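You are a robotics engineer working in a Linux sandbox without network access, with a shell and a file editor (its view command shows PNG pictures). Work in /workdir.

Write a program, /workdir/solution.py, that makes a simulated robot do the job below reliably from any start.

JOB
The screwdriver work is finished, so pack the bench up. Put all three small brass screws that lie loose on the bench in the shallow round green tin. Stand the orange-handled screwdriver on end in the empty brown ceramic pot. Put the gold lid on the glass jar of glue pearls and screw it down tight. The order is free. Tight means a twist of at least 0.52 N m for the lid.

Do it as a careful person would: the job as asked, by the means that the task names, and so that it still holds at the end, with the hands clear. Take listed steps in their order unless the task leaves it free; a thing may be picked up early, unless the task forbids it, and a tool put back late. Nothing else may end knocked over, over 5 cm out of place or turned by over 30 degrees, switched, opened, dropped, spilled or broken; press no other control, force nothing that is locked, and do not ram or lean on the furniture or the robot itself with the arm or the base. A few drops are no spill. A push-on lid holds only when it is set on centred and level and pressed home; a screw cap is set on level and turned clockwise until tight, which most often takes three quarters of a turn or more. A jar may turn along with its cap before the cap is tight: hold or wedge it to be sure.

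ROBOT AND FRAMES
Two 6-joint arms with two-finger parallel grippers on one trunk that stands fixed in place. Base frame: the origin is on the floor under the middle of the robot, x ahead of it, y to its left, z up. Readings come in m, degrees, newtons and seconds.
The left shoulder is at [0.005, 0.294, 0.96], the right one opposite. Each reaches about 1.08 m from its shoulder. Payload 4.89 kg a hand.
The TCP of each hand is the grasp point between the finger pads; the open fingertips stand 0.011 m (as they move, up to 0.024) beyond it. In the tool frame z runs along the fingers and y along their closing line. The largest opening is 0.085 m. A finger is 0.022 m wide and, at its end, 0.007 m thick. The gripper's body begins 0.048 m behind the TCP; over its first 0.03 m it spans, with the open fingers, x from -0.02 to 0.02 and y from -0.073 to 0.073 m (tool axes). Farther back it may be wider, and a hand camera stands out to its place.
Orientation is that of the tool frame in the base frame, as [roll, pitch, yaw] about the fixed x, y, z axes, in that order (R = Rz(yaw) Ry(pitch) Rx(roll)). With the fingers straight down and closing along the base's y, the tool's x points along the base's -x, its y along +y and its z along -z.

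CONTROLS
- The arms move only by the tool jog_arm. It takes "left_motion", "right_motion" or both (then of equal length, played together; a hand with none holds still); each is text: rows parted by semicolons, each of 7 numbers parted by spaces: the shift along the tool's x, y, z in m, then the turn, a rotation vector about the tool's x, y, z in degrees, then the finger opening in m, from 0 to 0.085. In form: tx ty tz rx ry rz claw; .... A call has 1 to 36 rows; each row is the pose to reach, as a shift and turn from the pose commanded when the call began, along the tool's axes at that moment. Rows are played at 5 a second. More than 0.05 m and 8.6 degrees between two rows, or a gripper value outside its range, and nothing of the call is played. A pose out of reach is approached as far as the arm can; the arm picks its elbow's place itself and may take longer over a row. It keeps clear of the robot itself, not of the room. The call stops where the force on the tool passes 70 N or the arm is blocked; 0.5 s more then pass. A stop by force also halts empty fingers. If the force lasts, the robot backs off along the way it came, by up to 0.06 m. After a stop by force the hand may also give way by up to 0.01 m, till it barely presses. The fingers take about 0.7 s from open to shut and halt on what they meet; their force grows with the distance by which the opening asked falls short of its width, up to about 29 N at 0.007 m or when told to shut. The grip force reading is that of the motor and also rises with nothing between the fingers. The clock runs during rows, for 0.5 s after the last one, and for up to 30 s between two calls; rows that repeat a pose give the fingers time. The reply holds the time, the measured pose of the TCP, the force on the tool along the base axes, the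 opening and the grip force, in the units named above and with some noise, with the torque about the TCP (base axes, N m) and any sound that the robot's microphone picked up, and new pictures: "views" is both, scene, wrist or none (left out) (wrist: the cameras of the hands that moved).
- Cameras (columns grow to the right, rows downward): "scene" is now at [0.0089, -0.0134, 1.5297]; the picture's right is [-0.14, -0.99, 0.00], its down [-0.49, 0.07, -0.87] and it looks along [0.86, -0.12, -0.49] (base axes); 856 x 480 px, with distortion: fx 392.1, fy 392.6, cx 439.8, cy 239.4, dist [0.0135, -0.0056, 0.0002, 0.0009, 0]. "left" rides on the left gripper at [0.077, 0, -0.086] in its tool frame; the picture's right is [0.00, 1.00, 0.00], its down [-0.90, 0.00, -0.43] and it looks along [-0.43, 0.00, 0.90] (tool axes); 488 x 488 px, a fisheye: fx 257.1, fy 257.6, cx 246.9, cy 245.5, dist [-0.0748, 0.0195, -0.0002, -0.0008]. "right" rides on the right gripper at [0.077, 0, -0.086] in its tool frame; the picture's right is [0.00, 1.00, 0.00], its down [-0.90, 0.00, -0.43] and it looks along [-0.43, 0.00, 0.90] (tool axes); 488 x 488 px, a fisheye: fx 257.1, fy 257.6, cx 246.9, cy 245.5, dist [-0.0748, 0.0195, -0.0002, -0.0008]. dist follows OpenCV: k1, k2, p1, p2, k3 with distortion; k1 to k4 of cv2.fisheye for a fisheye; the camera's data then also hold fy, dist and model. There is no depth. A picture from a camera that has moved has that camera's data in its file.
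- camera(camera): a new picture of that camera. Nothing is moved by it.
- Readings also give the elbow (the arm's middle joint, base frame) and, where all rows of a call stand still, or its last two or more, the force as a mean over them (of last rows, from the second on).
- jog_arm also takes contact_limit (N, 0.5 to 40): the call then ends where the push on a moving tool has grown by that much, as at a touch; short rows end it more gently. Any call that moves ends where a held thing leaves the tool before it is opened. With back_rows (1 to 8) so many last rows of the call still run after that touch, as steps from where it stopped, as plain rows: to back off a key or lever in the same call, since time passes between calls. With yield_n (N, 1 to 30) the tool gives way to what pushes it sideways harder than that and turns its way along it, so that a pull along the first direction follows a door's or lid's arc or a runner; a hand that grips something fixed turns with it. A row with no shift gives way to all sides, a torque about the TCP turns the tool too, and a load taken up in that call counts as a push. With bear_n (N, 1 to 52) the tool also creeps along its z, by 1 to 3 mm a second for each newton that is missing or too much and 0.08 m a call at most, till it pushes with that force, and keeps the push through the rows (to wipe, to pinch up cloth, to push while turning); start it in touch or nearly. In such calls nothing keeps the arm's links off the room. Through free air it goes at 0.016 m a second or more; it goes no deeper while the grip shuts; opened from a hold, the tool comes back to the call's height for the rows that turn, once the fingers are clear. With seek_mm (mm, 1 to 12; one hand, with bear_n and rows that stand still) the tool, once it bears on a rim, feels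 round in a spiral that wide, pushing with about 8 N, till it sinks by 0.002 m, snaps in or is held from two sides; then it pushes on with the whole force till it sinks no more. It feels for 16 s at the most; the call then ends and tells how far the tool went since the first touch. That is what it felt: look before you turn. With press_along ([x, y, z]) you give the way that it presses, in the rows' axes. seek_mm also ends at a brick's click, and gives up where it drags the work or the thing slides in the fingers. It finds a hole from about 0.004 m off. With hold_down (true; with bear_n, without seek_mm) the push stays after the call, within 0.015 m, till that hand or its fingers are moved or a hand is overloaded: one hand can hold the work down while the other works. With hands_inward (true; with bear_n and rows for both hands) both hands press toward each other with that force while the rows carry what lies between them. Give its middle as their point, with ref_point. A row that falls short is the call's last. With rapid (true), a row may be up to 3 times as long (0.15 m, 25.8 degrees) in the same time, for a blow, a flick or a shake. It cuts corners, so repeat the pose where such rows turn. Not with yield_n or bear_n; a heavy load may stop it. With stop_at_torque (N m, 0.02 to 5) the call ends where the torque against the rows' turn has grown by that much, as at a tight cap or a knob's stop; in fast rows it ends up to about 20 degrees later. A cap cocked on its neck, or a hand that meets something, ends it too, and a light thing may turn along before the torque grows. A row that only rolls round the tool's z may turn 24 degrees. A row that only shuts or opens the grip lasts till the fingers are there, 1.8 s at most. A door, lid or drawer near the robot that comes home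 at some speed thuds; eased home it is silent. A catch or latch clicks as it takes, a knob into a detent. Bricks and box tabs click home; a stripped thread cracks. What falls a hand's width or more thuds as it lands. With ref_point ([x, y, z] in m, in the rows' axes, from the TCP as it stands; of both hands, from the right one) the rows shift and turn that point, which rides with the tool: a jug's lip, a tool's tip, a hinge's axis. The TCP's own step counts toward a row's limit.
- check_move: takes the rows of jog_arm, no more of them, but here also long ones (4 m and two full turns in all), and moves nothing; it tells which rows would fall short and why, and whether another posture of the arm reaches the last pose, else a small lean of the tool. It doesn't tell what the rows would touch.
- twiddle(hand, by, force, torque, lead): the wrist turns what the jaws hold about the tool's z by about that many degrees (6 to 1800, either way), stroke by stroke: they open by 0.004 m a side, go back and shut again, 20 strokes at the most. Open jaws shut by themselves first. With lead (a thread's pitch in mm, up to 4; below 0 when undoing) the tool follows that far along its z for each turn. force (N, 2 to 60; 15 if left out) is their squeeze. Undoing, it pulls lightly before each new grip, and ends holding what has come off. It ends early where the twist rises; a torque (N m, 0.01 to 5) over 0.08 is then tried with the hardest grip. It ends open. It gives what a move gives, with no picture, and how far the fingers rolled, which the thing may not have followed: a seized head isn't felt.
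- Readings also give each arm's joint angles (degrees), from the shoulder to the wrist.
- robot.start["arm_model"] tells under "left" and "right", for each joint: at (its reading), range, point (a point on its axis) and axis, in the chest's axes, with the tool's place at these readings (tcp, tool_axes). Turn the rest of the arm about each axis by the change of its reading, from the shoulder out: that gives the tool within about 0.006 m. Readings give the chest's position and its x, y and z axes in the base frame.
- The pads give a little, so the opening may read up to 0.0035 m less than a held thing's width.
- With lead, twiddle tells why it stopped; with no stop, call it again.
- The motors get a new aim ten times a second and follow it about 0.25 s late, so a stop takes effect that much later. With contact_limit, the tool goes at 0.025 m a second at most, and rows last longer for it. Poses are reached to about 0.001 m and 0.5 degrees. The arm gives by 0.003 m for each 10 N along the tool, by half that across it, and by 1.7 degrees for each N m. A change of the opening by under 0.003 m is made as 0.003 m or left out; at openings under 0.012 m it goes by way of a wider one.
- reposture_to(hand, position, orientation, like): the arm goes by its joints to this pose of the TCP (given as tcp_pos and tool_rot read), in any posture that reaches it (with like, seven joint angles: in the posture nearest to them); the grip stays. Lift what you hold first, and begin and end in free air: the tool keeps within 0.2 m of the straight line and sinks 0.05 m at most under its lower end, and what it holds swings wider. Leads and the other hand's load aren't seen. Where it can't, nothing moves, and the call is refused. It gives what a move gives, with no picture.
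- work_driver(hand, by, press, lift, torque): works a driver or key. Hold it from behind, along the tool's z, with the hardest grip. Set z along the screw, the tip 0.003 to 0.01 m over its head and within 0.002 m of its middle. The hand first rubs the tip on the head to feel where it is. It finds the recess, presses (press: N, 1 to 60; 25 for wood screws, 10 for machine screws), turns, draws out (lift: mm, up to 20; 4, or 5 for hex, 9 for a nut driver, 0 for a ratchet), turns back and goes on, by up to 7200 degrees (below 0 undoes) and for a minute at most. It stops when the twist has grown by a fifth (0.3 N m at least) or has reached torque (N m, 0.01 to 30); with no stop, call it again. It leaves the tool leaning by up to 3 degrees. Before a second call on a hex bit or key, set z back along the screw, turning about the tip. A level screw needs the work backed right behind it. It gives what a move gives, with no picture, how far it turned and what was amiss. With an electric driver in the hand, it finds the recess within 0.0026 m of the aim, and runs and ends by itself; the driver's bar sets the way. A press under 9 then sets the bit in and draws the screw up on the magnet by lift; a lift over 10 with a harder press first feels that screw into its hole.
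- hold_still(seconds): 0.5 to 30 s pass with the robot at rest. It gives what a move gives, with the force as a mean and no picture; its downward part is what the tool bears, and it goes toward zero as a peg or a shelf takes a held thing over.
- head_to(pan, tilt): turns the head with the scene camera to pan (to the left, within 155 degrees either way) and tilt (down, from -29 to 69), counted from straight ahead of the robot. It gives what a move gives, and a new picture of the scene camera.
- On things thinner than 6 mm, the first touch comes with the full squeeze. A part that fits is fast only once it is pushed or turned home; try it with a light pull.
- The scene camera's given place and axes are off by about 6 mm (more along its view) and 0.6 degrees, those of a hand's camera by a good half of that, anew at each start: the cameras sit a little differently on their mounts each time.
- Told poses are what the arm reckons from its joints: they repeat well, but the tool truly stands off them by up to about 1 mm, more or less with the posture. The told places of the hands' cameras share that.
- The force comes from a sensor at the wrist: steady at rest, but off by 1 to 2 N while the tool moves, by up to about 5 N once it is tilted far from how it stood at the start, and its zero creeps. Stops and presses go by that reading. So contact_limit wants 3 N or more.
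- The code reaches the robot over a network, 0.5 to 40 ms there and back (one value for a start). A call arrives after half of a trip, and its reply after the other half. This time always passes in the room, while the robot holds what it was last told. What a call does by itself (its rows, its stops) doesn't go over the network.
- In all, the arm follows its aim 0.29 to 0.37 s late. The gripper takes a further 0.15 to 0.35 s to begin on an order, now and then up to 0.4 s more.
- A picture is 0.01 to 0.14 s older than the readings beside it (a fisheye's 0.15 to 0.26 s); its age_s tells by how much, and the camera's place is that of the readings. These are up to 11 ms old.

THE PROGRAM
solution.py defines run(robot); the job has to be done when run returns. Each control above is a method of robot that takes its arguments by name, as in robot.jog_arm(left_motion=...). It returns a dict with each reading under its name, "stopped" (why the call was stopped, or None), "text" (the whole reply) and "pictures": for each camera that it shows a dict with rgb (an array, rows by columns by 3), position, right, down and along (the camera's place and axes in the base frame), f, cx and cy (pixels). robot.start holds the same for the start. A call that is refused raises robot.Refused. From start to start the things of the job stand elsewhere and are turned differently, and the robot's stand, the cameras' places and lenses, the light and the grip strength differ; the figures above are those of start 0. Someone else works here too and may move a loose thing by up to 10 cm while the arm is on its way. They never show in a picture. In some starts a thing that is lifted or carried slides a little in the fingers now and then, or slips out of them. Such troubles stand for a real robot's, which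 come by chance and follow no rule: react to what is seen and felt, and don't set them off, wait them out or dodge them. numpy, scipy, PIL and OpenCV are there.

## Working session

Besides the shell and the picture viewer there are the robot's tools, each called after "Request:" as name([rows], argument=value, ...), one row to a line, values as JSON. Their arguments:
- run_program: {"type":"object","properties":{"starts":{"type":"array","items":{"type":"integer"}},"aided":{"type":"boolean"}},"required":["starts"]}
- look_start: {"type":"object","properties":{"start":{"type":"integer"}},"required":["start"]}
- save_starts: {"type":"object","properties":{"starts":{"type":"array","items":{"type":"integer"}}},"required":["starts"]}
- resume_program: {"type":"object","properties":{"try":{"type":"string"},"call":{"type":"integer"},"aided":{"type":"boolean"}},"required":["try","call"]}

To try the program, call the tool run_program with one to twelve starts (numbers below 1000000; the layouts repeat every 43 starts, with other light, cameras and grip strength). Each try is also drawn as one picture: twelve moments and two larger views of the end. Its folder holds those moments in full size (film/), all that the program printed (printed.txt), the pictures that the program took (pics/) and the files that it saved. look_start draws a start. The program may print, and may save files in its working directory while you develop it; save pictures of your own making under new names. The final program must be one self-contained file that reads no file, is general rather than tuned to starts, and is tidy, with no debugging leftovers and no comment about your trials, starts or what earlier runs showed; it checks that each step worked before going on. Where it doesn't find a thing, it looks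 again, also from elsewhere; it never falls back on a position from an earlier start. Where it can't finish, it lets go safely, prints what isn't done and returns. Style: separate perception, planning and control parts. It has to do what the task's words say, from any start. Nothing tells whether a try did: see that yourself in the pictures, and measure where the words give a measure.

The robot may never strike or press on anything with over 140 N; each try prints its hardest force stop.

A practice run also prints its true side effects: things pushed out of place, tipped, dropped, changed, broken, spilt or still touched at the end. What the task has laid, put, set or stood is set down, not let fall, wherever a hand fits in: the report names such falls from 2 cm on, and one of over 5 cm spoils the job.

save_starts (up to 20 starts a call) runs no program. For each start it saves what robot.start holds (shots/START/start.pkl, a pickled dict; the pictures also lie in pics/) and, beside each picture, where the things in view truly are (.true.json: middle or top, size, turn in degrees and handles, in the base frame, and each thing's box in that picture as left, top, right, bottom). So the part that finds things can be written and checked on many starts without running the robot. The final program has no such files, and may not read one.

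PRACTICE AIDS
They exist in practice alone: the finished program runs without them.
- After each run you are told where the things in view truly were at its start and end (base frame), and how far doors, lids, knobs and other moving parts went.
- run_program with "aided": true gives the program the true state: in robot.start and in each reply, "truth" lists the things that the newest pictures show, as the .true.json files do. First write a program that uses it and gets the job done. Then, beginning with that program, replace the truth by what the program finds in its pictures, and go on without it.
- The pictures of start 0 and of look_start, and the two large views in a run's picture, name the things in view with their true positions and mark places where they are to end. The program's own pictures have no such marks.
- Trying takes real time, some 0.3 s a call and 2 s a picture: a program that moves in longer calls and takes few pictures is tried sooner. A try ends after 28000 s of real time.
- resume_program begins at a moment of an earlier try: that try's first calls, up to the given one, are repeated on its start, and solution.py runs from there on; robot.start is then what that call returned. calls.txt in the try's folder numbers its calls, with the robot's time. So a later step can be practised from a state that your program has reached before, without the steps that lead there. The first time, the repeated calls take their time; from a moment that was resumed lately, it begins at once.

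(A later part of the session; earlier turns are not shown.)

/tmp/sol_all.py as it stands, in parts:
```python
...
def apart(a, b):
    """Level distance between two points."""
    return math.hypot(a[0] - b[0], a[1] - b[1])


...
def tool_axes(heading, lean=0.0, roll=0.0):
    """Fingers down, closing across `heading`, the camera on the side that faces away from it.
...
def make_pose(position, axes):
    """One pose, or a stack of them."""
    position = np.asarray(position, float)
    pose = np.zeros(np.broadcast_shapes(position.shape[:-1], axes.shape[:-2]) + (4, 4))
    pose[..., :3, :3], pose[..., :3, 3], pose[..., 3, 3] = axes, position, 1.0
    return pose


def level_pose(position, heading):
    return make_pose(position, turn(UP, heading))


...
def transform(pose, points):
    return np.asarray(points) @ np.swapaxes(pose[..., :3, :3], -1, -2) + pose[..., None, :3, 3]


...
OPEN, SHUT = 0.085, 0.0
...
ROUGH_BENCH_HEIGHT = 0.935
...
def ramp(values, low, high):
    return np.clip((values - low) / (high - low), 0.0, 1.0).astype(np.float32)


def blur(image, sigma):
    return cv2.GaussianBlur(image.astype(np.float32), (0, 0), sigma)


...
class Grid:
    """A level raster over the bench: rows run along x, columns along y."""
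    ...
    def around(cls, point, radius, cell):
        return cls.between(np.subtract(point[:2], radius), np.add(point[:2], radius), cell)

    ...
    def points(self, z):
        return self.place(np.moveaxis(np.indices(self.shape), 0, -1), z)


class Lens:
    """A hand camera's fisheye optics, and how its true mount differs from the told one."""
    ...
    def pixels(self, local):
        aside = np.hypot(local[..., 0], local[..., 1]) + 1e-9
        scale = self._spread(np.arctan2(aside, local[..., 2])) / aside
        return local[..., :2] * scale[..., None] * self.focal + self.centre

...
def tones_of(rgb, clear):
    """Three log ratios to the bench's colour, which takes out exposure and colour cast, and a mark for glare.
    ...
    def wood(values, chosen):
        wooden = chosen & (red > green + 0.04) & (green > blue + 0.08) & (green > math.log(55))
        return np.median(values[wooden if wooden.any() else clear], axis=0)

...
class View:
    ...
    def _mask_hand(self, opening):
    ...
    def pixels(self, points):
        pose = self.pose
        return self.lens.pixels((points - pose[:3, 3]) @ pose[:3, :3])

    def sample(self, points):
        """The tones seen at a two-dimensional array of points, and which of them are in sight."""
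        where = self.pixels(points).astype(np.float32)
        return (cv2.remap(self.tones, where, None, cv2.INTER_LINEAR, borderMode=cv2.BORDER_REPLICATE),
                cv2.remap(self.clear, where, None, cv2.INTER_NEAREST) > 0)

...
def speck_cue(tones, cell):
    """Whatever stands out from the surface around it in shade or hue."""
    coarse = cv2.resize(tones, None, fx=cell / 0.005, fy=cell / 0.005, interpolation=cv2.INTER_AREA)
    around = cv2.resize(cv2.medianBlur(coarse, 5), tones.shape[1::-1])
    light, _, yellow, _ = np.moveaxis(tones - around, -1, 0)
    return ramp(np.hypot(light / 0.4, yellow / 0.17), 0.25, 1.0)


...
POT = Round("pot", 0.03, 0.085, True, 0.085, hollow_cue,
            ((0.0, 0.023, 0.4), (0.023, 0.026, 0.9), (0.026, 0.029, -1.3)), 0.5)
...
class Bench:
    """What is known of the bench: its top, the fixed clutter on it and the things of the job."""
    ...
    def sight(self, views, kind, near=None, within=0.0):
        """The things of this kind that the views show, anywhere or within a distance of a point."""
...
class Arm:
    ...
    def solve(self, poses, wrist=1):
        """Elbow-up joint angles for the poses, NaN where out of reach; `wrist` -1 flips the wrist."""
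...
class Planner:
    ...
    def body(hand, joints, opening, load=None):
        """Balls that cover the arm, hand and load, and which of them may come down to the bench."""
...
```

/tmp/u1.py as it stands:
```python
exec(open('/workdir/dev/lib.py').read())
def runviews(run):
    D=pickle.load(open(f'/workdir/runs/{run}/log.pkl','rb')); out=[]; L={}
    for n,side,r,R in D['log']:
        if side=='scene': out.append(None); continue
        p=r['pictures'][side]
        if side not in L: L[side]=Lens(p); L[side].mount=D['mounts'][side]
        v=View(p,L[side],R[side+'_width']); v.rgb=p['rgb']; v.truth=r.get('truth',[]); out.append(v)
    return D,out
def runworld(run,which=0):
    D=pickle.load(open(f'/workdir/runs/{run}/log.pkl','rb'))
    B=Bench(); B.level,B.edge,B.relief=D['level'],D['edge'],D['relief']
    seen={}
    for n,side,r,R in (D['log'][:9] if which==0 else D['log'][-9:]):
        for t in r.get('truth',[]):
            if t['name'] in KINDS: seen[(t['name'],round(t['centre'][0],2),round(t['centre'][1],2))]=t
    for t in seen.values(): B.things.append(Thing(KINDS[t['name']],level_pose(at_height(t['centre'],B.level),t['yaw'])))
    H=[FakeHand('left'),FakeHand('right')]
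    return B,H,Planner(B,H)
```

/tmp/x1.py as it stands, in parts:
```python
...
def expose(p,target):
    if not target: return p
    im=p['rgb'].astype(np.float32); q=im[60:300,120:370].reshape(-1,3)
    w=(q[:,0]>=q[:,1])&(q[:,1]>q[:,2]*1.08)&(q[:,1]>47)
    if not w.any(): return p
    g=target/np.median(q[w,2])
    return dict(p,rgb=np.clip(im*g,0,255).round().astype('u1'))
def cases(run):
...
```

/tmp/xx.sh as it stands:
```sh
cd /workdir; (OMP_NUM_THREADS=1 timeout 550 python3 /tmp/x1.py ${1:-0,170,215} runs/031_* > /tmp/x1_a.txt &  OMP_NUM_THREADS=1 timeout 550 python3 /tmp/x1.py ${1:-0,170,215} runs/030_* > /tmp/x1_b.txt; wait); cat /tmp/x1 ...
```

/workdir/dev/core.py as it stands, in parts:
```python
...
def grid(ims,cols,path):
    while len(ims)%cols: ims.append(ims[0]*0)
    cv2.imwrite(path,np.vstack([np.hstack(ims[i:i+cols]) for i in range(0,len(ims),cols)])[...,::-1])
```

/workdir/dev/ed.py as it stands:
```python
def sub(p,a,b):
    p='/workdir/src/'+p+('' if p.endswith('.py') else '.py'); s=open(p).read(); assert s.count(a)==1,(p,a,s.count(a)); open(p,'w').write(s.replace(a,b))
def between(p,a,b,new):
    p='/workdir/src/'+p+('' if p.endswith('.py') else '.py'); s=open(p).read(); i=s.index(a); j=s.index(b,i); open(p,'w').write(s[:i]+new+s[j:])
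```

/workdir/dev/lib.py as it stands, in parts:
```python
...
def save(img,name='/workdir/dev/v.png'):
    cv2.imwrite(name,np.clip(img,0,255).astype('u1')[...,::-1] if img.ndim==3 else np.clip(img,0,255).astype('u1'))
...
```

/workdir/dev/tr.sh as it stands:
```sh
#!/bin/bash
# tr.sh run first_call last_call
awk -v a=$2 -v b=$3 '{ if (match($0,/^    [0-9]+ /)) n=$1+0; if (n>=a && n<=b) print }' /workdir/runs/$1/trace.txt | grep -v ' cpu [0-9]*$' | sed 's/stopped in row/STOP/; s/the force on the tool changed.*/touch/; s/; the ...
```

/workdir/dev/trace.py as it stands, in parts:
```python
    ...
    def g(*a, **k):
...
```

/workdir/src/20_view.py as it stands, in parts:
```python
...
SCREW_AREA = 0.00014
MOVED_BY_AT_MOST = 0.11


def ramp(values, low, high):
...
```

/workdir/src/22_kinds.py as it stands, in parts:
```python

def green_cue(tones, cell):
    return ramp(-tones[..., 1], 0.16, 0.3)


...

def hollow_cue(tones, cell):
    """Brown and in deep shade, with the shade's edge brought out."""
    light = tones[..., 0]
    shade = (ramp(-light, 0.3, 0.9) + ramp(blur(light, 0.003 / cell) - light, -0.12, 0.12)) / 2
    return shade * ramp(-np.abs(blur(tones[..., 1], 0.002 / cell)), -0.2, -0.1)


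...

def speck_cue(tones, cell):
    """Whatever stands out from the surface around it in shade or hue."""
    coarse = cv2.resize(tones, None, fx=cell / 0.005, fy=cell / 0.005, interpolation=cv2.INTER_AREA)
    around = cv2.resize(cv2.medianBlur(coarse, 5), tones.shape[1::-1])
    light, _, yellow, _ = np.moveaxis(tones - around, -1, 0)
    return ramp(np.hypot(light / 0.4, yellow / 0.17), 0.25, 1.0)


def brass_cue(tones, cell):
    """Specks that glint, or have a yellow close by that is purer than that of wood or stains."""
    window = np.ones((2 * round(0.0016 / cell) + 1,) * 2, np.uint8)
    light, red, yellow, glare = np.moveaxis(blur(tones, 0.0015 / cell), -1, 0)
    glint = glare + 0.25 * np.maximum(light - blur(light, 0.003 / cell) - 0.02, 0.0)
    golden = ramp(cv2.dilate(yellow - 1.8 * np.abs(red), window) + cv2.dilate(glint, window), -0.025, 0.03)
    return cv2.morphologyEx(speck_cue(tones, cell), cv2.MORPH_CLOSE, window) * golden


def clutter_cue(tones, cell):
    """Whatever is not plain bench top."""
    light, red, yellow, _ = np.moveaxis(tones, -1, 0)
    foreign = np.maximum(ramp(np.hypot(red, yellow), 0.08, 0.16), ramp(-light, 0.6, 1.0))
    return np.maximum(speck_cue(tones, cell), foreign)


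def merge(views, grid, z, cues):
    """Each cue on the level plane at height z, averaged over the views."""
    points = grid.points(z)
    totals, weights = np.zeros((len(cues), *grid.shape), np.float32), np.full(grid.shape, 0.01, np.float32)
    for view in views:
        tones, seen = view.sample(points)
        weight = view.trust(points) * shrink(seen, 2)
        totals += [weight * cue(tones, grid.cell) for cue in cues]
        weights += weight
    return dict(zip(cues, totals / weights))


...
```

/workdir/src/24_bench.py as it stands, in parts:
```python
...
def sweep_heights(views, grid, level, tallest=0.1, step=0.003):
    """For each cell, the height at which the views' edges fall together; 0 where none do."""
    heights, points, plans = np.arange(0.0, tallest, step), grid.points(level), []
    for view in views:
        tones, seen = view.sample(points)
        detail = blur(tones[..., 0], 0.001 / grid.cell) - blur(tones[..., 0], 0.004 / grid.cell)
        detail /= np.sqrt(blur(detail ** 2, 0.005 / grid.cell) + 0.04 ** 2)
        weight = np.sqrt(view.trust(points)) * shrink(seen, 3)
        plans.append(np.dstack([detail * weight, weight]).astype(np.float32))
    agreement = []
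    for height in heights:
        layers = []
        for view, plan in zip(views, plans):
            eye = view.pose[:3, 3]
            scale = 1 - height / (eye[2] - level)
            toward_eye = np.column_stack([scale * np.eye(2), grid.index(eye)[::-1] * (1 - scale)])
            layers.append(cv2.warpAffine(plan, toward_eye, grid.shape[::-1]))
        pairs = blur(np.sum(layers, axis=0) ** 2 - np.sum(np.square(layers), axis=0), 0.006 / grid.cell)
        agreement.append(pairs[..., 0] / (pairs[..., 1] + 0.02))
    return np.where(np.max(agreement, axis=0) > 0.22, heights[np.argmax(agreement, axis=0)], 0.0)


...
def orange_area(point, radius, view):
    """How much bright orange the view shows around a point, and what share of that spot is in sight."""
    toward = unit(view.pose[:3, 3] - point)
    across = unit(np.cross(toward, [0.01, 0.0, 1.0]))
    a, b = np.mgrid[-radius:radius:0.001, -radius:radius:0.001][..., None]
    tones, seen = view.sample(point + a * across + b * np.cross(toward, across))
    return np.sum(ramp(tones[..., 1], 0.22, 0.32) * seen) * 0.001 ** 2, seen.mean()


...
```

```bash
cd /workdir; python3 - <<'E'
exec(open('/workdir/dev/ed.py').read())
between('20_view','def tones_of','    def _mask_hand','''def tones_of(rgb, on_bench):
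    """Three log ratios to the bench's colour, which takes out exposure and colour cast, and a mark for glare.

    The ratios are lighter, redder (red over green) and yellower (green over blue). A channel that
    is clipped is taken to be at least as bright as it would be on wood.
    """
    red, green, blue = np.moveaxis(np.log(rgb.astype(np.float32) + 8.0), -1, 0)
    red_clipped, green_clipped = (ramp(rgb[..., channel], 243.0, 252.0) for channel in (0, 1))
    glare = ramp(np.minimum(red, green), math.log(235), math.log(252))

    def on_wood(values, usable):
        wooden = on_bench & usable & (red > green + 0.02) & (np.abs(green - blue - 0.27) < 0.16)
        return np.median(values[wooden & (green > np.percentile(green[wooden], 80) - 0.2)]) if wooden.any() else 0.0

    wood_red, wood_yellow = on_wood(red - green, red_clipped == 0), on_wood(green - blue, green_clipped == 0)
    green += green_clipped * np.maximum(blue + wood_yellow - green, 0.0)
    red += red_clipped * np.maximum(green + wood_red - red, 0.0)
    light = (red + green + blue) / 3
    light -= on_wood(light, True)
    return np.dstack([light, red - green - wood_red, green - blue - wood_yellow, glare * ramp(light, 0.2, 0.35)])


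class View:
    """The tones of one picture, with the parts masked out that show the robot's own hand."""

    def __init__(self, picture, lens, opening):
        self.lens = lens
        self.told = make_pose(picture["position"], np.column_stack(
            [picture["right"], picture["down"], picture["along"]]))
        self.clear = np.ones(picture["rgb"].shape[:2], np.uint8)
        self._mask_hand(opening)
        self.tones = tones_of(picture["rgb"], (self.clear > 0) & self._over_bench())

    def _over_bench(self):
        """Which pixels look at the middle of the bench's depth, rather than at the floor or the wall."""
        rays = self.lens.rays(np.dstack(np.indices(self.clear.shape)[::-1])) @ self.told[:3, :3].T
        x, _, z = self.told[:3, 3]
        return np.abs(x + rays[..., 0] * (ROUGH_BENCH_HEIGHT - z) / np.minimum(rays[..., 2], -0.001) - 0.82) < 0.2

''')
E
cat > /tmp/x3.py <<'E'
import sys; A=sys.argv[1:]; sys.argv=['x']
exec(open('/tmp/x1.py').read().split("if __name__")[0])
cue=globals()[A[0]]; rows=[]
for a in A[1:]:
    run,pic,ts=a.split(':'); pic=int(pic); D,cs=cases('03'+run)
    _,name,place,_=[c for c in cs if c[0]==pic][0]
    n,side,r,R=D['log'][pic]; p=r['pictures'][side]; L=Lens(p); L.mount=D['mounts'][side]
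    z={'jar':0.111,'lid':0.013,'screwdriver':0.0155,'screw':0.004}[name]
    if name=='jar' and not any(t['name']=='lid' and t['centre'][2]>1.02 and apart(t['centre'],place)<0.01 for t in r['truth']): z=0.092
    rad={'screwdriver':0.12,'screw':0.03}.get(name,0.06); g=Grid.around(place,rad,rad/110); P=g.points(D['level']+z); row=[]
    for t in map(int,ts.split(',')):
        q=expose(p,t); v=View(q,L,R[side+'_width']); tones,seen=v.sample(P)
        row+=[cv2.remap(q['rgb'],v.pixels(P).astype('f4'),None,cv2.INTER_LINEAR),np.dstack([cue(tones,g.cell)*255]*3)]
    rows.append(np.hstack(row))
w=max(r.shape[1] for r in rows); rows=[np.pad(r,((0,0),(0,w-r.shape[1]),(0,0))) for r in rows]
save(np.vstack(rows))
E
OMP_NUM_THREADS=1 python3 /tmp/x3.py gold_cue 1_start66:40:0,215,170 1_start61:55:0,170,215 0_start57:32:0,170,215 1_start43:24:0,170,215 0_start55:22:0,170,215 1_start66:25:0,170,215
```

```text
(no output)
```

View /workdir/dev/v.png

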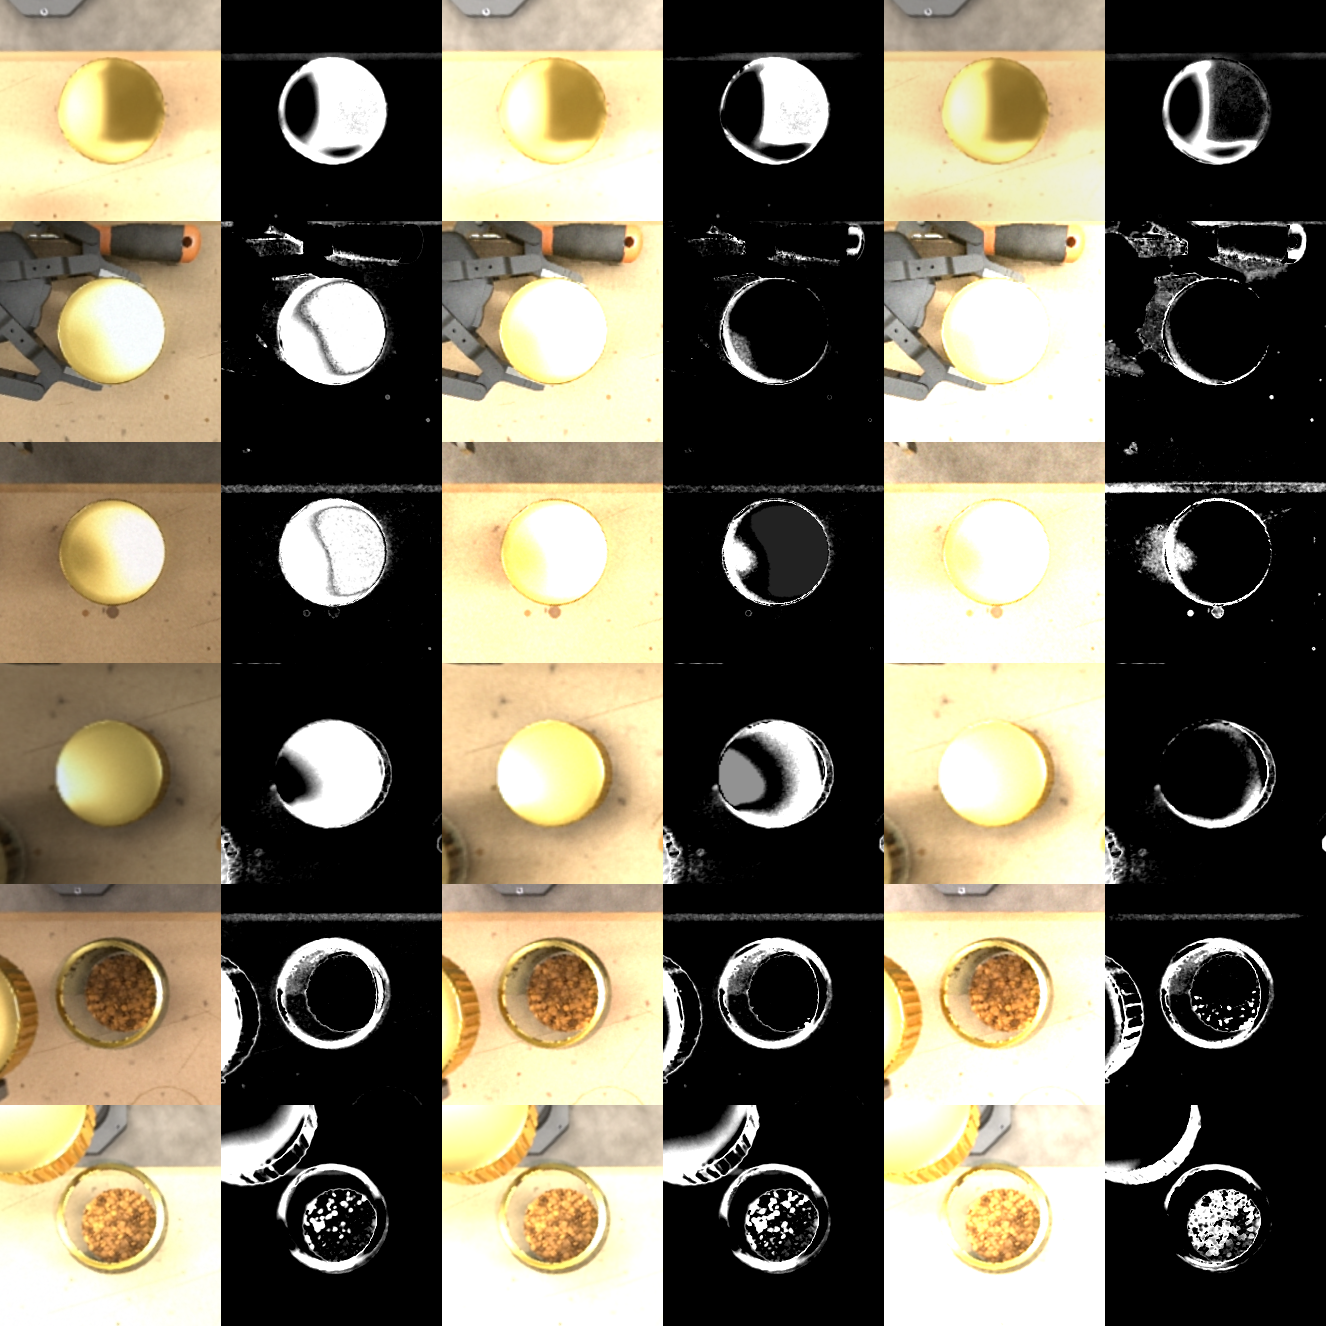

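```bash
cd /workdir; python3 - <<'E'
exec(open('/workdir/dev/ed.py').read())
sub('20_view',"green - blue - wood_yellow, glare * ramp(light, 0.2, 0.35)])","green - blue - wood_yellow, glare])")
between('22_kinds','def green_cue','def hollow_cue','''def contrast(tones, cell, span):
    """By how much each tone exceeds its median over the surroundings, which are `span` wide."""
    coarse = cv2.resize(tones, None, fx=5 * cell / span, fy=5 * cell / span, interpolation=cv2.INTER_AREA)
    return np.moveaxis(tones - cv2.resize(cv2.medianBlur(coarse, 5), tones.shape[1::-1]), -1, 0)


def green_cue(tones, cell):
    return ramp(-tones[..., 1], 0.16, 0.3)


def gold_cue(tones, cell):
    """Yellow, or glaring more than the bench around it."""
    yellow = ramp(tones[..., 2], 0.04, 0.22) * ramp(-tones[..., 1], -0.14, -0.06)
    return np.maximum(yellow, tones[..., 3] * ramp(contrast(tones, cell, 0.125)[0], 0.02, 0.14))


''')
between('22_kinds','def speck_cue','def clutter_cue','''def speck_cue(tones, cell):
    """Whatever stands out from the surface around it in shade or hue."""
    light, _, yellow, _ = contrast(tones, cell, 0.025)
    return ramp(np.hypot(light / 0.4, yellow / 0.17), 0.25, 1.0)


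def brass_cue(tones, cell):
    """Specks that glint, or have a yellow close by that is purer than that of wood or stains."""
    window = np.ones((2 * round(0.0016 / cell) + 1,) * 2, np.uint8)
    light, red, yellow, glare = np.moveaxis(blur(tones, 0.0015 / cell), -1, 0)
    glint = glare * (1 - blur(glare, 0.008 / cell)) ** 4 + 0.25 * np.maximum(light - blur(light, 0.003 / cell) - 0.02, 0.0)
    golden = ramp(cv2.dilate(yellow - 1.8 * np.abs(red), window) + cv2.dilate(glint, window), -0.025, 0.03)
    return cv2.morphologyEx(speck_cue(tones, cell), cv2.MORPH_CLOSE, window) * golden


''')
E
OMP_NUM_THREADS=1 python3 /tmp/x3.py gold_cue 1_start66:40:0,215,170 1_start61:55:0,170,215 0_start57:32:0,170,215 1_start43:24:0,170,215 ; cp dev/v.png /tmp/a.png
OMP_NUM_THREADS=1 python3 /tmp/x3.py brass_cue 1_start61:16:0,170,215 0_start26:10:0,170,215 0_start52:38:0,170,215;  cp dev/v.png /tmp/b.png
OMP_NUM_THREADS=1 python3 /tmp/x3.py orange_cue 1_start66:81:0,170,215 1_start48:31:0,170,215
python3 -c "
import cv2,numpy as np
cv2.imwrite('/workdir/dev/v.png',np.vstack([cv2.imread(f) for f in ('/tmp/a.png','/tmp/b.png','/workdir/dev/v.png')]))"
```

```text
(no output)
```

View /workdir/dev/v.png

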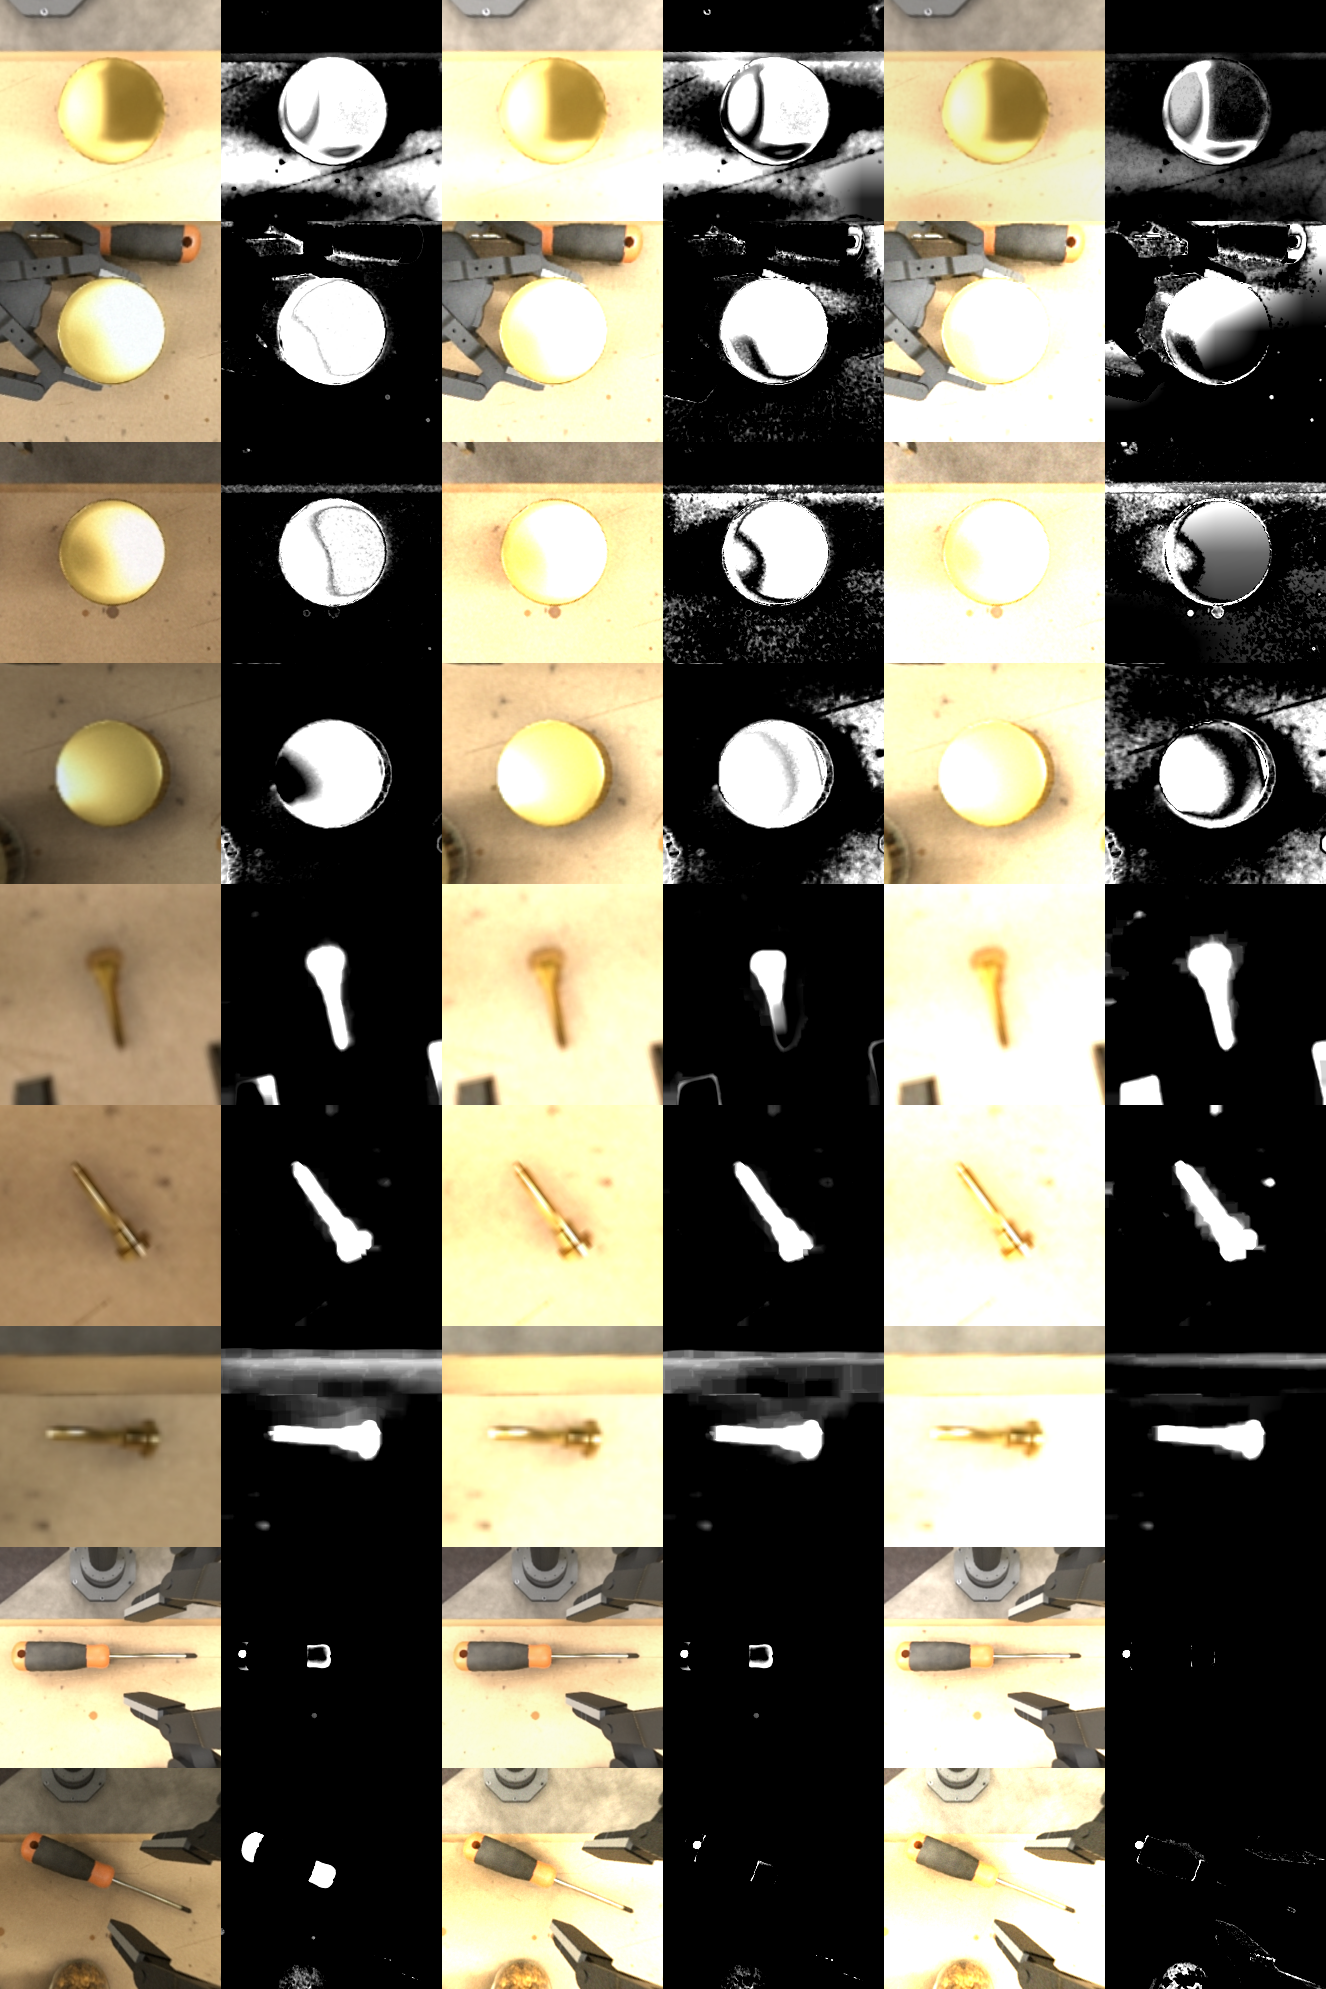

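```bash
cd /workdir; grep ORANGE runs/031_start66/trace.txt | head; cat > /tmp/x4.py <<'E'
import sys; A=sys.argv[1:]; sys.argv=['x']
exec(open('/tmp/x1.py').read().split("if __name__")[0])
for run in sorted(glob.glob('/workdir/runs/031_*')):
    run=os.path.basename(run); D,cs=cases(run); B=Bench(); B.level=D['level']
    for pic,name,place,_ in [c for c in cs if c[1]=='screwdriver'][:1]:
        n,side,r,R=D['log'][pic]; p=r['pictures'][side]; L=Lens(p); L.mount=D['mounts'][side]
        t=[t for t in r['truth'] if t['name']=='cross screwdriver'][0]; F=level_pose(place,t['yaw'])
        o=[]
        for tg in (0,170,215):
            v=View(expose(p,tg),L,R[side+'_width'])
            for a,b in ((-0.018,-0.005),(0.003,0.02)):
                pts=np.stack(np.meshgrid(np.linspace(a,b,12),np.linspace(-0.008,0.008,12) if a<0 else np.linspace(0.008,0.02,12),[0.022 if a<0 else 0],indexing='ij'),-1)[:,:,0]
                tones,_=v.sample(transform(F,pts)); o.append('%5.2f %5.2f %5.2f'%tuple(np.median(tones.reshape(-1,4),axis=0)[:3]))
        print(run[4:],' | '.join(o))
E
OMP_NUM_THREADS=1 python3 /tmp/x4.py
```

```text
  ORANGE butt 256 1.00
  ORANGE butt 0 1.00
  ORANGE collar 297 0.98
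  ORANGE collar 401 0.87
  ORANGE collar 251 0.28
  ORANGE collar 552 1.00
  ORANGE collar 496 1.00
  ORANGE collar 398 1.00
  ORANGE collar 316 1.00
  ORANGE collar 573 0.81
start43 -0.22  0.34  0.23 | -0.26  0.02  0.00 | -0.33  0.08  0.23 | -0.29  0.00 -0.00 | -0.37  0.00  0.22 | -0.30  0.00 -0.00
start44 -0.06  0.32  0.17 | -0.16  0.00 -0.01 | -0.18  0.00  0.18 | -0.18  0.00 -0.01 | -0.22  0.00  0.12 | -0.17  0.00  0.00
start48 -0.22  0.35  0.22 | -0.25  0.02  0.00 | -0.37  0.00  0.21 | -0.29  0.00 -0.01 | -0.41  0.00  0.06 | -0.22  0.00  0.00
start51 -0.12  0.30  0.19 | -0.20  0.01  0.00 | -0.25  0.00  0.17 | -0.23  0.00 -0.01 | -0.28  0.00  0.00 | -0.14  0.00  0.00
start53 -0.36  0.36  0.26 | -0.48  0.02  0.02 | -0.53  0.01  0.28 | -0.53  0.01  0.01 | -0.48  0.00  0.28 | -0.48  0.00  0.01
start54 -0.21  0.30  0.20 | -0.35  0.01  0.02 | -0.23  0.27  0.20 | -0.36  0.01  0.02 | -0.33  0.04  0.18 | -0.39  0.00 -0.00
start61 -0.11  0.30  0.21 | -0.19  0.01  0.01 | -0.24  0.00  0.20 | -0.22  0.00 -0.01 | -0.26  0.00  0.11 | -0.18  0.00  0.00
start64 -0.23  0.36  0.24 | -0.30 -0.00 -0.00 | -0.38  0.07  0.26 | -0.34  0.00 -0.00 | -0.40  0.00  0.25 | -0.34  0.00  0.00
start66 -0.42  0.11  0.20 | -0.47 -0.00 -0.01 | -0.41  0.11  0.20 | -0.46 -0.00 -0.01 | -0.42  0.00  0.20 | -0.43  0.00 -0.02
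start67 -0.26  0.33  0.24 | -0.32  0.01  0.02 | -0.35  0.16  0.23 | -0.35  0.00  0.00 | -0.42  0.00  0.22 | -0.36  0.00 -0.01
```

```bash
cd /workdir; grep -n "tones\[" src/*.py | cut -c1-170; python3 - <<'E'
exec(open('/workdir/dev/ed.py').read())
between('20_view','def tones_of','class View','''def tones_of(rgb, on_bench):
    """A picture's tones: log ratios to the bench's colour, which takes out exposure and colour cast.

    LIGHT is the brightness, RED is red over green, YELLOW is green over blue. A clipped channel is
    taken to be as bright as on wood, but for ORANGE as on the screwdriver. GLARE marks the clipping.
    """
    red, green, blue = np.moveaxis(np.log(rgb.astype(np.float32) + 8.0), -1, 0)
    red_clipped, green_clipped = (ramp(rgb[..., channel], 243.0, 252.0) for channel in (0, 1))
    glare = ramp(np.minimum(red, green), math.log(235), math.log(252))

    def on_wood(values, usable, shade):
        wooden = on_bench & usable & (red > green + 0.02) & (np.abs(green - blue - 0.27) < 0.16)
        return np.median(values[wooden & (green > np.percentile(green[wooden], 80) - shade)]) if wooden.any() else 0.0

    wood_red = on_wood(red - green, red_clipped == 0, 0.2)
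    wood_yellow = on_wood(green - blue, green_clipped == 0, 0.2)
    green += green_clipped * np.maximum(blue + wood_yellow - green, 0.0)
    red += red_clipped * np.maximum(green + wood_red - red, 0.0)
    light, redder, yellower = (red + green + blue) / 3, red - green - wood_red, green - blue - wood_yellow
    orange = redder + red_clipped * np.maximum(1.5 * yellower - redder, 0.0)
    return np.dstack([light - on_wood(light, True, 1.0), redder, yellower, orange, glare])


''')
sub('20_view','MOVED_BY_AT_MOST = 0.11\n','MOVED_BY_AT_MOST = 0.11\nLIGHT, RED, YELLOW, ORANGE, GLARE = range(5)\n')
sub('21_calib','tones[..., 0]','tones[..., LIGHT]')
sub('24_bench','blur(tones[..., 0], 0.001 / grid.cell) - blur(tones[..., 0], 0.004 / grid.cell)','blur(tones[..., LIGHT], 0.001 / grid.cell) - blur(tones[..., LIGHT], 0.004 / grid.cell)')
sub('24_bench','ramp(tones[..., 1], 0.22, 0.32)','ramp(tones[..., ORANGE], 0.22, 0.32)')
between('22_kinds','def contrast','def merge','''def contrast(tone, cell, span):
    """By how much a tone exceeds its median over the surroundings, which are `span` wide."""
    coarse = cv2.resize(tone, None, fx=5 * cell / span, fy=5 * cell / span, interpolation=cv2.INTER_AREA)
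    return tone - cv2.resize(cv2.medianBlur(coarse, 5), tone.shape[::-1])


def green_cue(tones, cell):
    return ramp(-tones[..., RED], 0.16, 0.3)


def gold_cue(tones, cell):
    """Yellow, or glaring more than the bench around it."""
    yellow = ramp(tones[..., YELLOW], 0.04, 0.22) * ramp(-tones[..., RED], -0.14, -0.06)
    return np.maximum(yellow, tones[..., GLARE] * ramp(contrast(tones[..., LIGHT], cell, 0.125), 0.04, 0.18))


def hollow_cue(tones, cell):
    """Brown and in deep shade, with the shade's edge brought out."""
    light = tones[..., LIGHT]
    shade = (ramp(-light, 0.3, 0.9) + ramp(blur(light, 0.003 / cell) - light, -0.12, 0.12)) / 2
    return shade * ramp(-np.abs(blur(tones[..., RED], 0.002 / cell)), -0.2, -0.1)


def orange_cue(tones, cell):
    return ramp(tones[..., ORANGE], 0.1, 0.22)


def rubber_cue(tones, cell):
    return ramp(-tones[..., YELLOW], 0.06, 0.14) * ramp(-tones[..., LIGHT], 0.1, 0.35)


def speck_cue(tones, cell):
    """Whatever stands out from the surface around it in shade or hue."""
    light, yellow = (contrast(tones[..., tone], cell, 0.025) for tone in (LIGHT, YELLOW))
    return ramp(np.hypot(light / 0.4, yellow / 0.17), 0.25, 1.0)


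def brass_cue(tones, cell):
    """Specks that glint, or have a yellow close by that is purer than that of wood or stains."""
    window = np.ones((2 * round(0.0016 / cell) + 1,) * 2, np.uint8)
    light, red, yellow, _, glare = np.moveaxis(blur(tones, 0.0015 / cell), -1, 0)
    glint = glare * (1 - blur(glare, 0.008 / cell)) ** 4
    glint += 0.25 * np.maximum(light - blur(light, 0.003 / cell) - 0.02, 0.0)
    golden = ramp(cv2.dilate(yellow - 1.8 * np.abs(red), window) + cv2.dilate(glint, window), -0.025, 0.03)
    return cv2.morphologyEx(speck_cue(tones, cell), cv2.MORPH_CLOSE, window) * golden


def clutter_cue(tones, cell):
    """Whatever is not plain bench top."""
    hue = np.hypot(tones[..., RED], tones[..., YELLOW])
    foreign = np.maximum(ramp(hue, 0.08, 0.16), ramp(-tones[..., LIGHT], 0.6, 1.0))
    return np.maximum(speck_cue(tones, cell), foreign)


''')
E
time bash /tmp/xx.sh
```

```text
src/21_calib.py:8:        grey, eye = tones[..., 0], view.pose[:3, 3]
src/22_kinds.py:10:    return ramp(-tones[..., 1], 0.16, 0.3)
src/22_kinds.py:15:    yellow = ramp(tones[..., 2], 0.04, 0.22) * ramp(-tones[..., 1], -0.14, -0.06)
src/22_kinds.py:16:    return np.maximum(yellow, tones[..., 3] * ramp(contrast(tones, cell, 0.125)[0], 0.02, 0.14))
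src/22_kinds.py:21:    light = tones[..., 0]
src/22_kinds.py:23:    return shade * ramp(-np.abs(blur(tones[..., 1], 0.002 / cell)), -0.2, -0.1)
src/22_kinds.py:27:    return ramp(tones[..., 1], 0.1, 0.22)
src/22_kinds.py:31:    return ramp(-tones[..., 2], 0.06, 0.14) * ramp(-tones[..., 0], 0.1, 0.35)
src/24_bench.py:32:        detail = blur(tones[..., 0], 0.001 / grid.cell) - blur(tones[..., 0], 0.004 / grid.cell)
src/24_bench.py:197:    return np.sum(ramp(tones[..., 1], 0.22, 0.32) * seen) * 0.001 ** 2, seen.mean()
jar            0 n 35 fit p0/10/50 0.52 0.64 0.84  shift p50/90/100 0.1 0.2 1.9 []
jar            0 n 29 fit p0/10/50 0.57 0.73 0.89  shift p50/90/100 0.0 0.1 1.4 []
jar          170 n 35 fit p0/10/50 0.41 0.53 0.82  shift p50/90/100 0.6 1.3 1.4 [('1_start50', 41, 0.41, 0.7)]
jar          170 n 29 fit p0/10/50 0.43 0.56 0.80  shift p50/90/100 0.4 1.7 2.7 [('0_start26', 35, 0.43, 2.7)]
jar          215 n 35 fit p0/10/50 0.00 0.37 0.62  shift p50/90/100 1.2 2.9 99.0 [('1_start50', 41, 0, 99), ('1_start64', 40, 0.31, 0.9), ('1_start61', 85, 0.31, 13.7)]
jar          215 n 29 fit p0/10/50 0.29 0.36 0.58  shift p50/90/100 0.8 2.8 3.8 [('0_start47', 22, 0.29, 2.5), ('0_start60', 21, 0.33, 3.8), ('0_start72', 21, 0.34, 0.8)]
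lid            0 n 15 fit p0/10/50 0.58 0.65 0.74  shift p50/90/100 0.1 0.1 0.2 []
lid            0 n 12 fit p0/10/50 0.67 0.68 0.75  shift p50/90/100 0.1 0.1 0.5 []
lid          170 n 15 fit p0/10/50 0.66 0.67 0.74  shift p50/90/100 0.7 1.3 2.4 []
lid          170 n 12 fit p0/10/50 0.65 0.67 0.74  shift p50/90/100 0.8 1.3 1.7 []
lid          215 n 15 fit p0/10/50 0.00 0.46 0.55  shift p50/90/100 1.1 2.9 99.0 [('1_start43', 24, 0, 99), ('1_start44', 23, 0.48, 3.5)]
lid          215 n 12 fit p0/10/50 0.00 0.40 0.48  shift p50/90/100 0.7 4.3 99.0 [('0_start52', 45, 0, 99), ('0_start55', 21, 0.39, 0.7), ('0_start72', 20, 0.47, 4.7)]
pot            0 n 25 fit p0/10/50 0.58 0.83 0.92  shift p50/90/100 0.0 0.1 0.3 []
pot            0 n 24 fit p0/10/50 0.69 0.85 0.94  shift p50/90/100 0.0 0.1 0.1 []
pot          170 n 25 fit p0/10/50 0.44 0.79 0.92  shift p50/90/100 0.0 0.1 0.2 []
pot          170 n 24 fit p0/10/50 0.60 0.80 0.93  shift p50/90/100 0.0 0.1 0.1 []
pot          215 n 25 fit p0/10/50 0.61 0.78 0.90  shift p50/90/100 0.0 0.1 0.1 []
pot          215 n 24 fit p0/10/50 0.49 0.75 0.93  shift p50/90/100 0.0 0.1 0.1 []
screw          0 n 17 fit p0/10/50 0.69 0.79 0.94  shift p50/90/100 0.0 0.8 1.6 []
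screw          0 n 27 fit p0/10/50 0.74 0.84 0.95  shift p50/90/100 0.0 1.1 1.6 []
screw        170 n 17 fit p0/10/50 0.62 0.70 0.93  shift p50/90/100 0.5 1.1 1.5 []
screw        170 n 27 fit p0/10/50 0.73 0.84 0.95  shift p50/90/100 0.5 1.1 1.6 []
screw        215 n 17 fit p0/10/50 0.61 0.68 0.89  shift p50/90/100 0.5 1.1 2.9 [('1_start59', 16, 0.67, 2.9)]
screw        215 n 27 fit p0/10/50 0.69 0.73 0.95  shift p50/90/100 0.5 1.3 2.1 []
screwdriver    0 n 15 fit p0/10/50 0.72 0.75 0.78  shift p50/90/100 0.7 1.7 6.5 [('1_start66', 81, 0.72, 6.5)]
screwdriver    0 n 14 fit p0/10/50 0.76 0.79 0.82  shift p50/90/100 0.5 1.7 2.2 []
screwdriver  170 n 15 fit p0/10/50 0.70 0.71 0.76  shift p50/90/100 1.1 2.5 4.7 [('1_start66', 81, 0.7, 4.7), ('1_start53', 43, 0.74, 2.5), ('1_start54', 28, 0.77, 2.5)]
screwdriver  170 n 14 fit p0/10/50 0.74 0.76 0.77  shift p50/90/100 1.1 2.2 2.5 [('0_start60', 25, 0.78, 2.5)]
screwdriver  215 n 15 fit p0/10/50 0.54 0.57 0.67  shift p50/90/100 1.1 2.5 4.7 [('1_start66', 81, 0.67, 4.7)]
screwdriver  215 n 14 fit p0/10/50 0.00 0.00 0.66  shift p50/90/100 1.5 99.0 99.0 [('0_start26', 58, 0, 99), ('0_start57', 35, 0, 99), ('0_start69', 27, 0, 99)]
shut           0 n 35 fit p0/10/50 0.62 0.64 0.76  shift p50/90/100 0.1 0.2 1.5 []
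shut           0 n 29 fit p0/10/50 0.57 0.68 0.75  shift p50/90/100 0.1 0.2 0.3 []
shut         170 n 35 fit p0/10/50 0.00 0.52 0.63  shift p50/90/100 0.9 1.8 99.0 [('1_start61', 88, 0, 99), ('1_start66', 27, 0.37, 0.9), ('1_start51', 26, 0.55, 2.7)]
shut         170 n 29 fit p0/10/50 0.00 0.56 0.66  shift p50/90/100 1.0 1.6 99.0 [('0_start45', 25, 0, 99), ('0_start26', 36, 0.37, 1.1)]
shut         215 n 35 fit p0/10/50 0.00 0.00 0.37  shift p50/90/100 1.7 99.0 99.0 [('1_start48', 27, 0, 99), ('1_start50', 43, 0, 99), ('1_start51', 25, 0, 99)]
shut         215 n 29 fit p0/10/50 0.00 0.00 0.42  shift p50/90/100 1.6 99.0 99.0 [('0_start45', 25, 0, 99), ('0_start52', 48, 0, 99), ('0_start63', 22, 0, 99)]
tin            0 n 88 fit p0/10/50 0.80 0.85 0.88  shift p50/90/100 0.0 0.1 0.4 []
tin            0 n 87 fit p0/10/50 0.83 0.87 0.91  shift p50/90/100 0.0 0.1 0.1 []
tin          170 n 88 fit p0/10/50 0.82 0.86 0.89  shift p50/90/100 0.0 0.1 0.4 []
tin          170 n 87 fit p0/10/50 0.79 0.88 0.92  shift p50/90/100 0.0 0.1 1.0 []
tin          215 n 88 fit p0/10/50 0.75 0.79 0.89  shift p50/90/100 0.1 0.5 0.8 []
tin          215 n 87 fit p0/10/50 0.74 0.82 0.90  shift p50/90/100 0.1 0.5 1.0 []
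real	5m9.327s
user	9m7.000s
sys	0m4.833s
```

```bash
cd /workdir; dev/tr.sh 031_start64 190 203 260; cat > /tmp/x5.py <<'E'
import sys; A=sys.argv[1:]; sys.argv=['x']
exec(open('/tmp/x1.py').read().split("if __name__")[0])
for run in sorted(glob.glob('/workdir/runs/03[01]_*')):
    run=os.path.basename(run); D,cs=cases(run); B=Bench(); B.level=D['level']
    for pic,name,place,f0 in [c for c in cs if c[1]=='pot']:
        n,side,r,R=D['log'][pic]; p=r['pictures'][side]; L=Lens(p); L.mount=D['mounts'][side]
        f=B.sight([View(p,L,R[side+'_width'])],POT,place,0.018)
        if not f or f[0].fit<f0-0.06: print(run,pic,f0,f and f[0].fit)
E
OMP_NUM_THREADS=1 python3 /tmp/x5.py
```

```text
    190 457s l jog 9  (0.8129 0.1038 0.1821 h20 l0 r-1) w0.0723 [0.0, 0.9, -0.9] g0 Tz -0.01 
  -> right (0.8085 0.1030 0.0506 h180 l-80 r0) t40/90 cost 1.0
    191 462s l jog 22  (0.4189 0.6172 0.3209 h0 l0 r0) w0.0723 [0.1, 0.7, -0.1] g0 Tz 0.0 
    192 466s r rep 1 hpol (0.5397 -0.4521 0.3520 h160 l-80 r0) w0.0851 [-6.0, 1.3, 1.1] g0 Tz 0.17 
    193 472s r jog 23  (0.7188 0.1033 0.0665 h180 l-80 r0) w0.0851 [-5.7, 0.1, 0.7] g0 Tz 0.03 
    194 478s l jog 23  (0.7650 0.0449 0.1788 h-130 l0 r0) w0.0851 [-0.4, 1.3, -0.1] g0 Tz 0.0 
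    195 camera left pic 41
  -> jar (0.8116 0.1011 h0) fit 0.80 err (-0 -3) z0.054 yaw+22 tilt0
    196 480s r jog 2  (0.7188 0.1015 0.0667 h-180 l-80 r0) w0.0851 [-4.8, 0.9, 0.3] g0 Tz -0.11 
    197 486s r jog 29 c (0.8061 0.1006 0.0501 h180 l-80 r0) w0.0851 [-5.8, 0.4, 0.0] g0 Tz -0.02 
    198 488s r jog 3  (0.8059 0.1006 0.0503 h180 l-80 r0) w0.0669 [-5.8, 0.5, -0.1] g41 Tz -0.05 
    199 492s l jog 34  (0.7760 0.0693 0.1792 h-92 l0 r0) w0.0851 [-0.3, 0.9, -0.5] g0 Tz 0.01 left hand out of reach, approached as far as the arm can: row 8 (row 8: the arm would meet the other arm; short by 0.006 m and 9.0 degrees)
!! inspect the left arm fell short by 0.118 m, 172 degrees 
!! screw_down the left arm fell short by 0.118 m, 172 degrees 
    200 493s r jog 3  (0.8060 0.1006 0.0503 h180 l-80 r0) w0.0851 [-5.8, 0.2, 0.0] g0 Tz 0.01 
    201 496s r jog 13  (0.7175 0.1016 0.0662 h180 l-80 r0) w0.0851 [-4.7, -0.1, -0.3] g0 Tz 0.05 
!! seal_jar the left arm fell short by 0.118 m, 172 degrees 
    202 502s r jog 23  (0.5414 -0.4526 0.3511 h160 l-80 r-1) w0.0851 [-5.7, 0.8, 1.1] g0 Tz 0.24 
    203 506s r rep 1 hpol (0.4168 -0.6158 0.3194 h0 l0 r0) w0.0851 [-0.7, 0.6, -0.5] g0 Tz 0.0 
030_start26 60 1.0 0.8538941855448762
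030_start52 51 0.91 0.8474938106992723
030_start69 31 0.79 0.7031840322699172
030_start72 26 0.82 0.6909154727872806
031_start44 29 0.92 0.8499518723152727
031_start51 58 0.75 0.5761789629981008
031_start61 91 0.89 0.8116992739859628
```

```bash
cd /workdir; sed -i 's/on_wood(light, True, 1.0)/on_wood(light, True, 0.5)/' src/20_view.py; OMP_NUM_THREADS=1 python3 /tmp/x5.py; cat > /tmp/c1.py <<'E'
exec(open('/tmp/u1.py').read())
B,H,P=runworld('031_start64'); l,r=H
r.joints=r.arm.solve(make_pose([0.8059,0.1006,0.9853],tool_axes(180,-80)),-1); r.width=0.067; r.wrist=-1
cb,rb,_=P.body(r,r.joints,r.width)
for pos,h in (((0.765,0.0449),-130),((0.776,0.0693),-92),((0.78,0.073),-83),((0.8,0.1),-40)):
    j=l.arm.solve(make_pose([*pos,0.935+0.179],tool_axes(h))); ca,ra,_=P.body(l,j,OPEN)
    g=np.linalg.norm(ca[:,None]-cb,axis=-1)-ra[:,None]-rb; i,k=np.unravel_index(g.argmin(),g.shape); print(h,g.min().round(4),i-len(ra),k-len(rb),ca[i].round(3),ra[i],cb[k].round(3),rb[k], 'links',g[-16:].min().round(3),g[:,-16:].min().round(3))
E
OMP_NUM_THREADS=1 python3 /tmp/c1.py; grep -h "would meet" runs/0[23]*/trace.txt | cut -c1-220
```

```text
030_start26 60 1.0 0.8132081054146599
030_start52 51 0.91 0.7886239101506604
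030_start57 36 1.0 0.932610454384284
030_start63 26 1.0 0.902224101022233
030_start69 31 0.79 0.671671460927677
030_start71 29 0.89 0.8283365330265628
030_start72 26 0.82 0.6442228587904497
031_start44 29 0.92 0.7857663407486644
031_start51 58 0.75 0.5652087688967319
031_start61 91 0.89 0.7861287002720344
-130 0.0069 -82 -49 [0.735 0.08  1.107] 0.0037 [0.725 0.101 1.082] 0.023 links 0.116 0.021
-92 0.0071 -82 -49 [0.73  0.078 1.107] 0.0037 [0.725 0.101 1.082] 0.023 links 0.122 0.011
-83 0.0101 -82 -49 [0.733 0.075 1.107] 0.0037 [0.725 0.101 1.082] 0.023 links 0.124 0.01
-40 0.0293 -82 -49 [0.765 0.07  1.107] 0.0037 [0.725 0.101 1.082] 0.023 links 0.132 0.037
    199 492s l jog 34  (0.7760 0.0693 0.1792 h-92 l0 r0) w0.0851 [-0.3, 0.9, -0.5] g0 Tz 0.01 left hand out of reach, approached as far as the arm can: row 8 (row 8: the arm would meet the other arm; short by 0.006 m and
```

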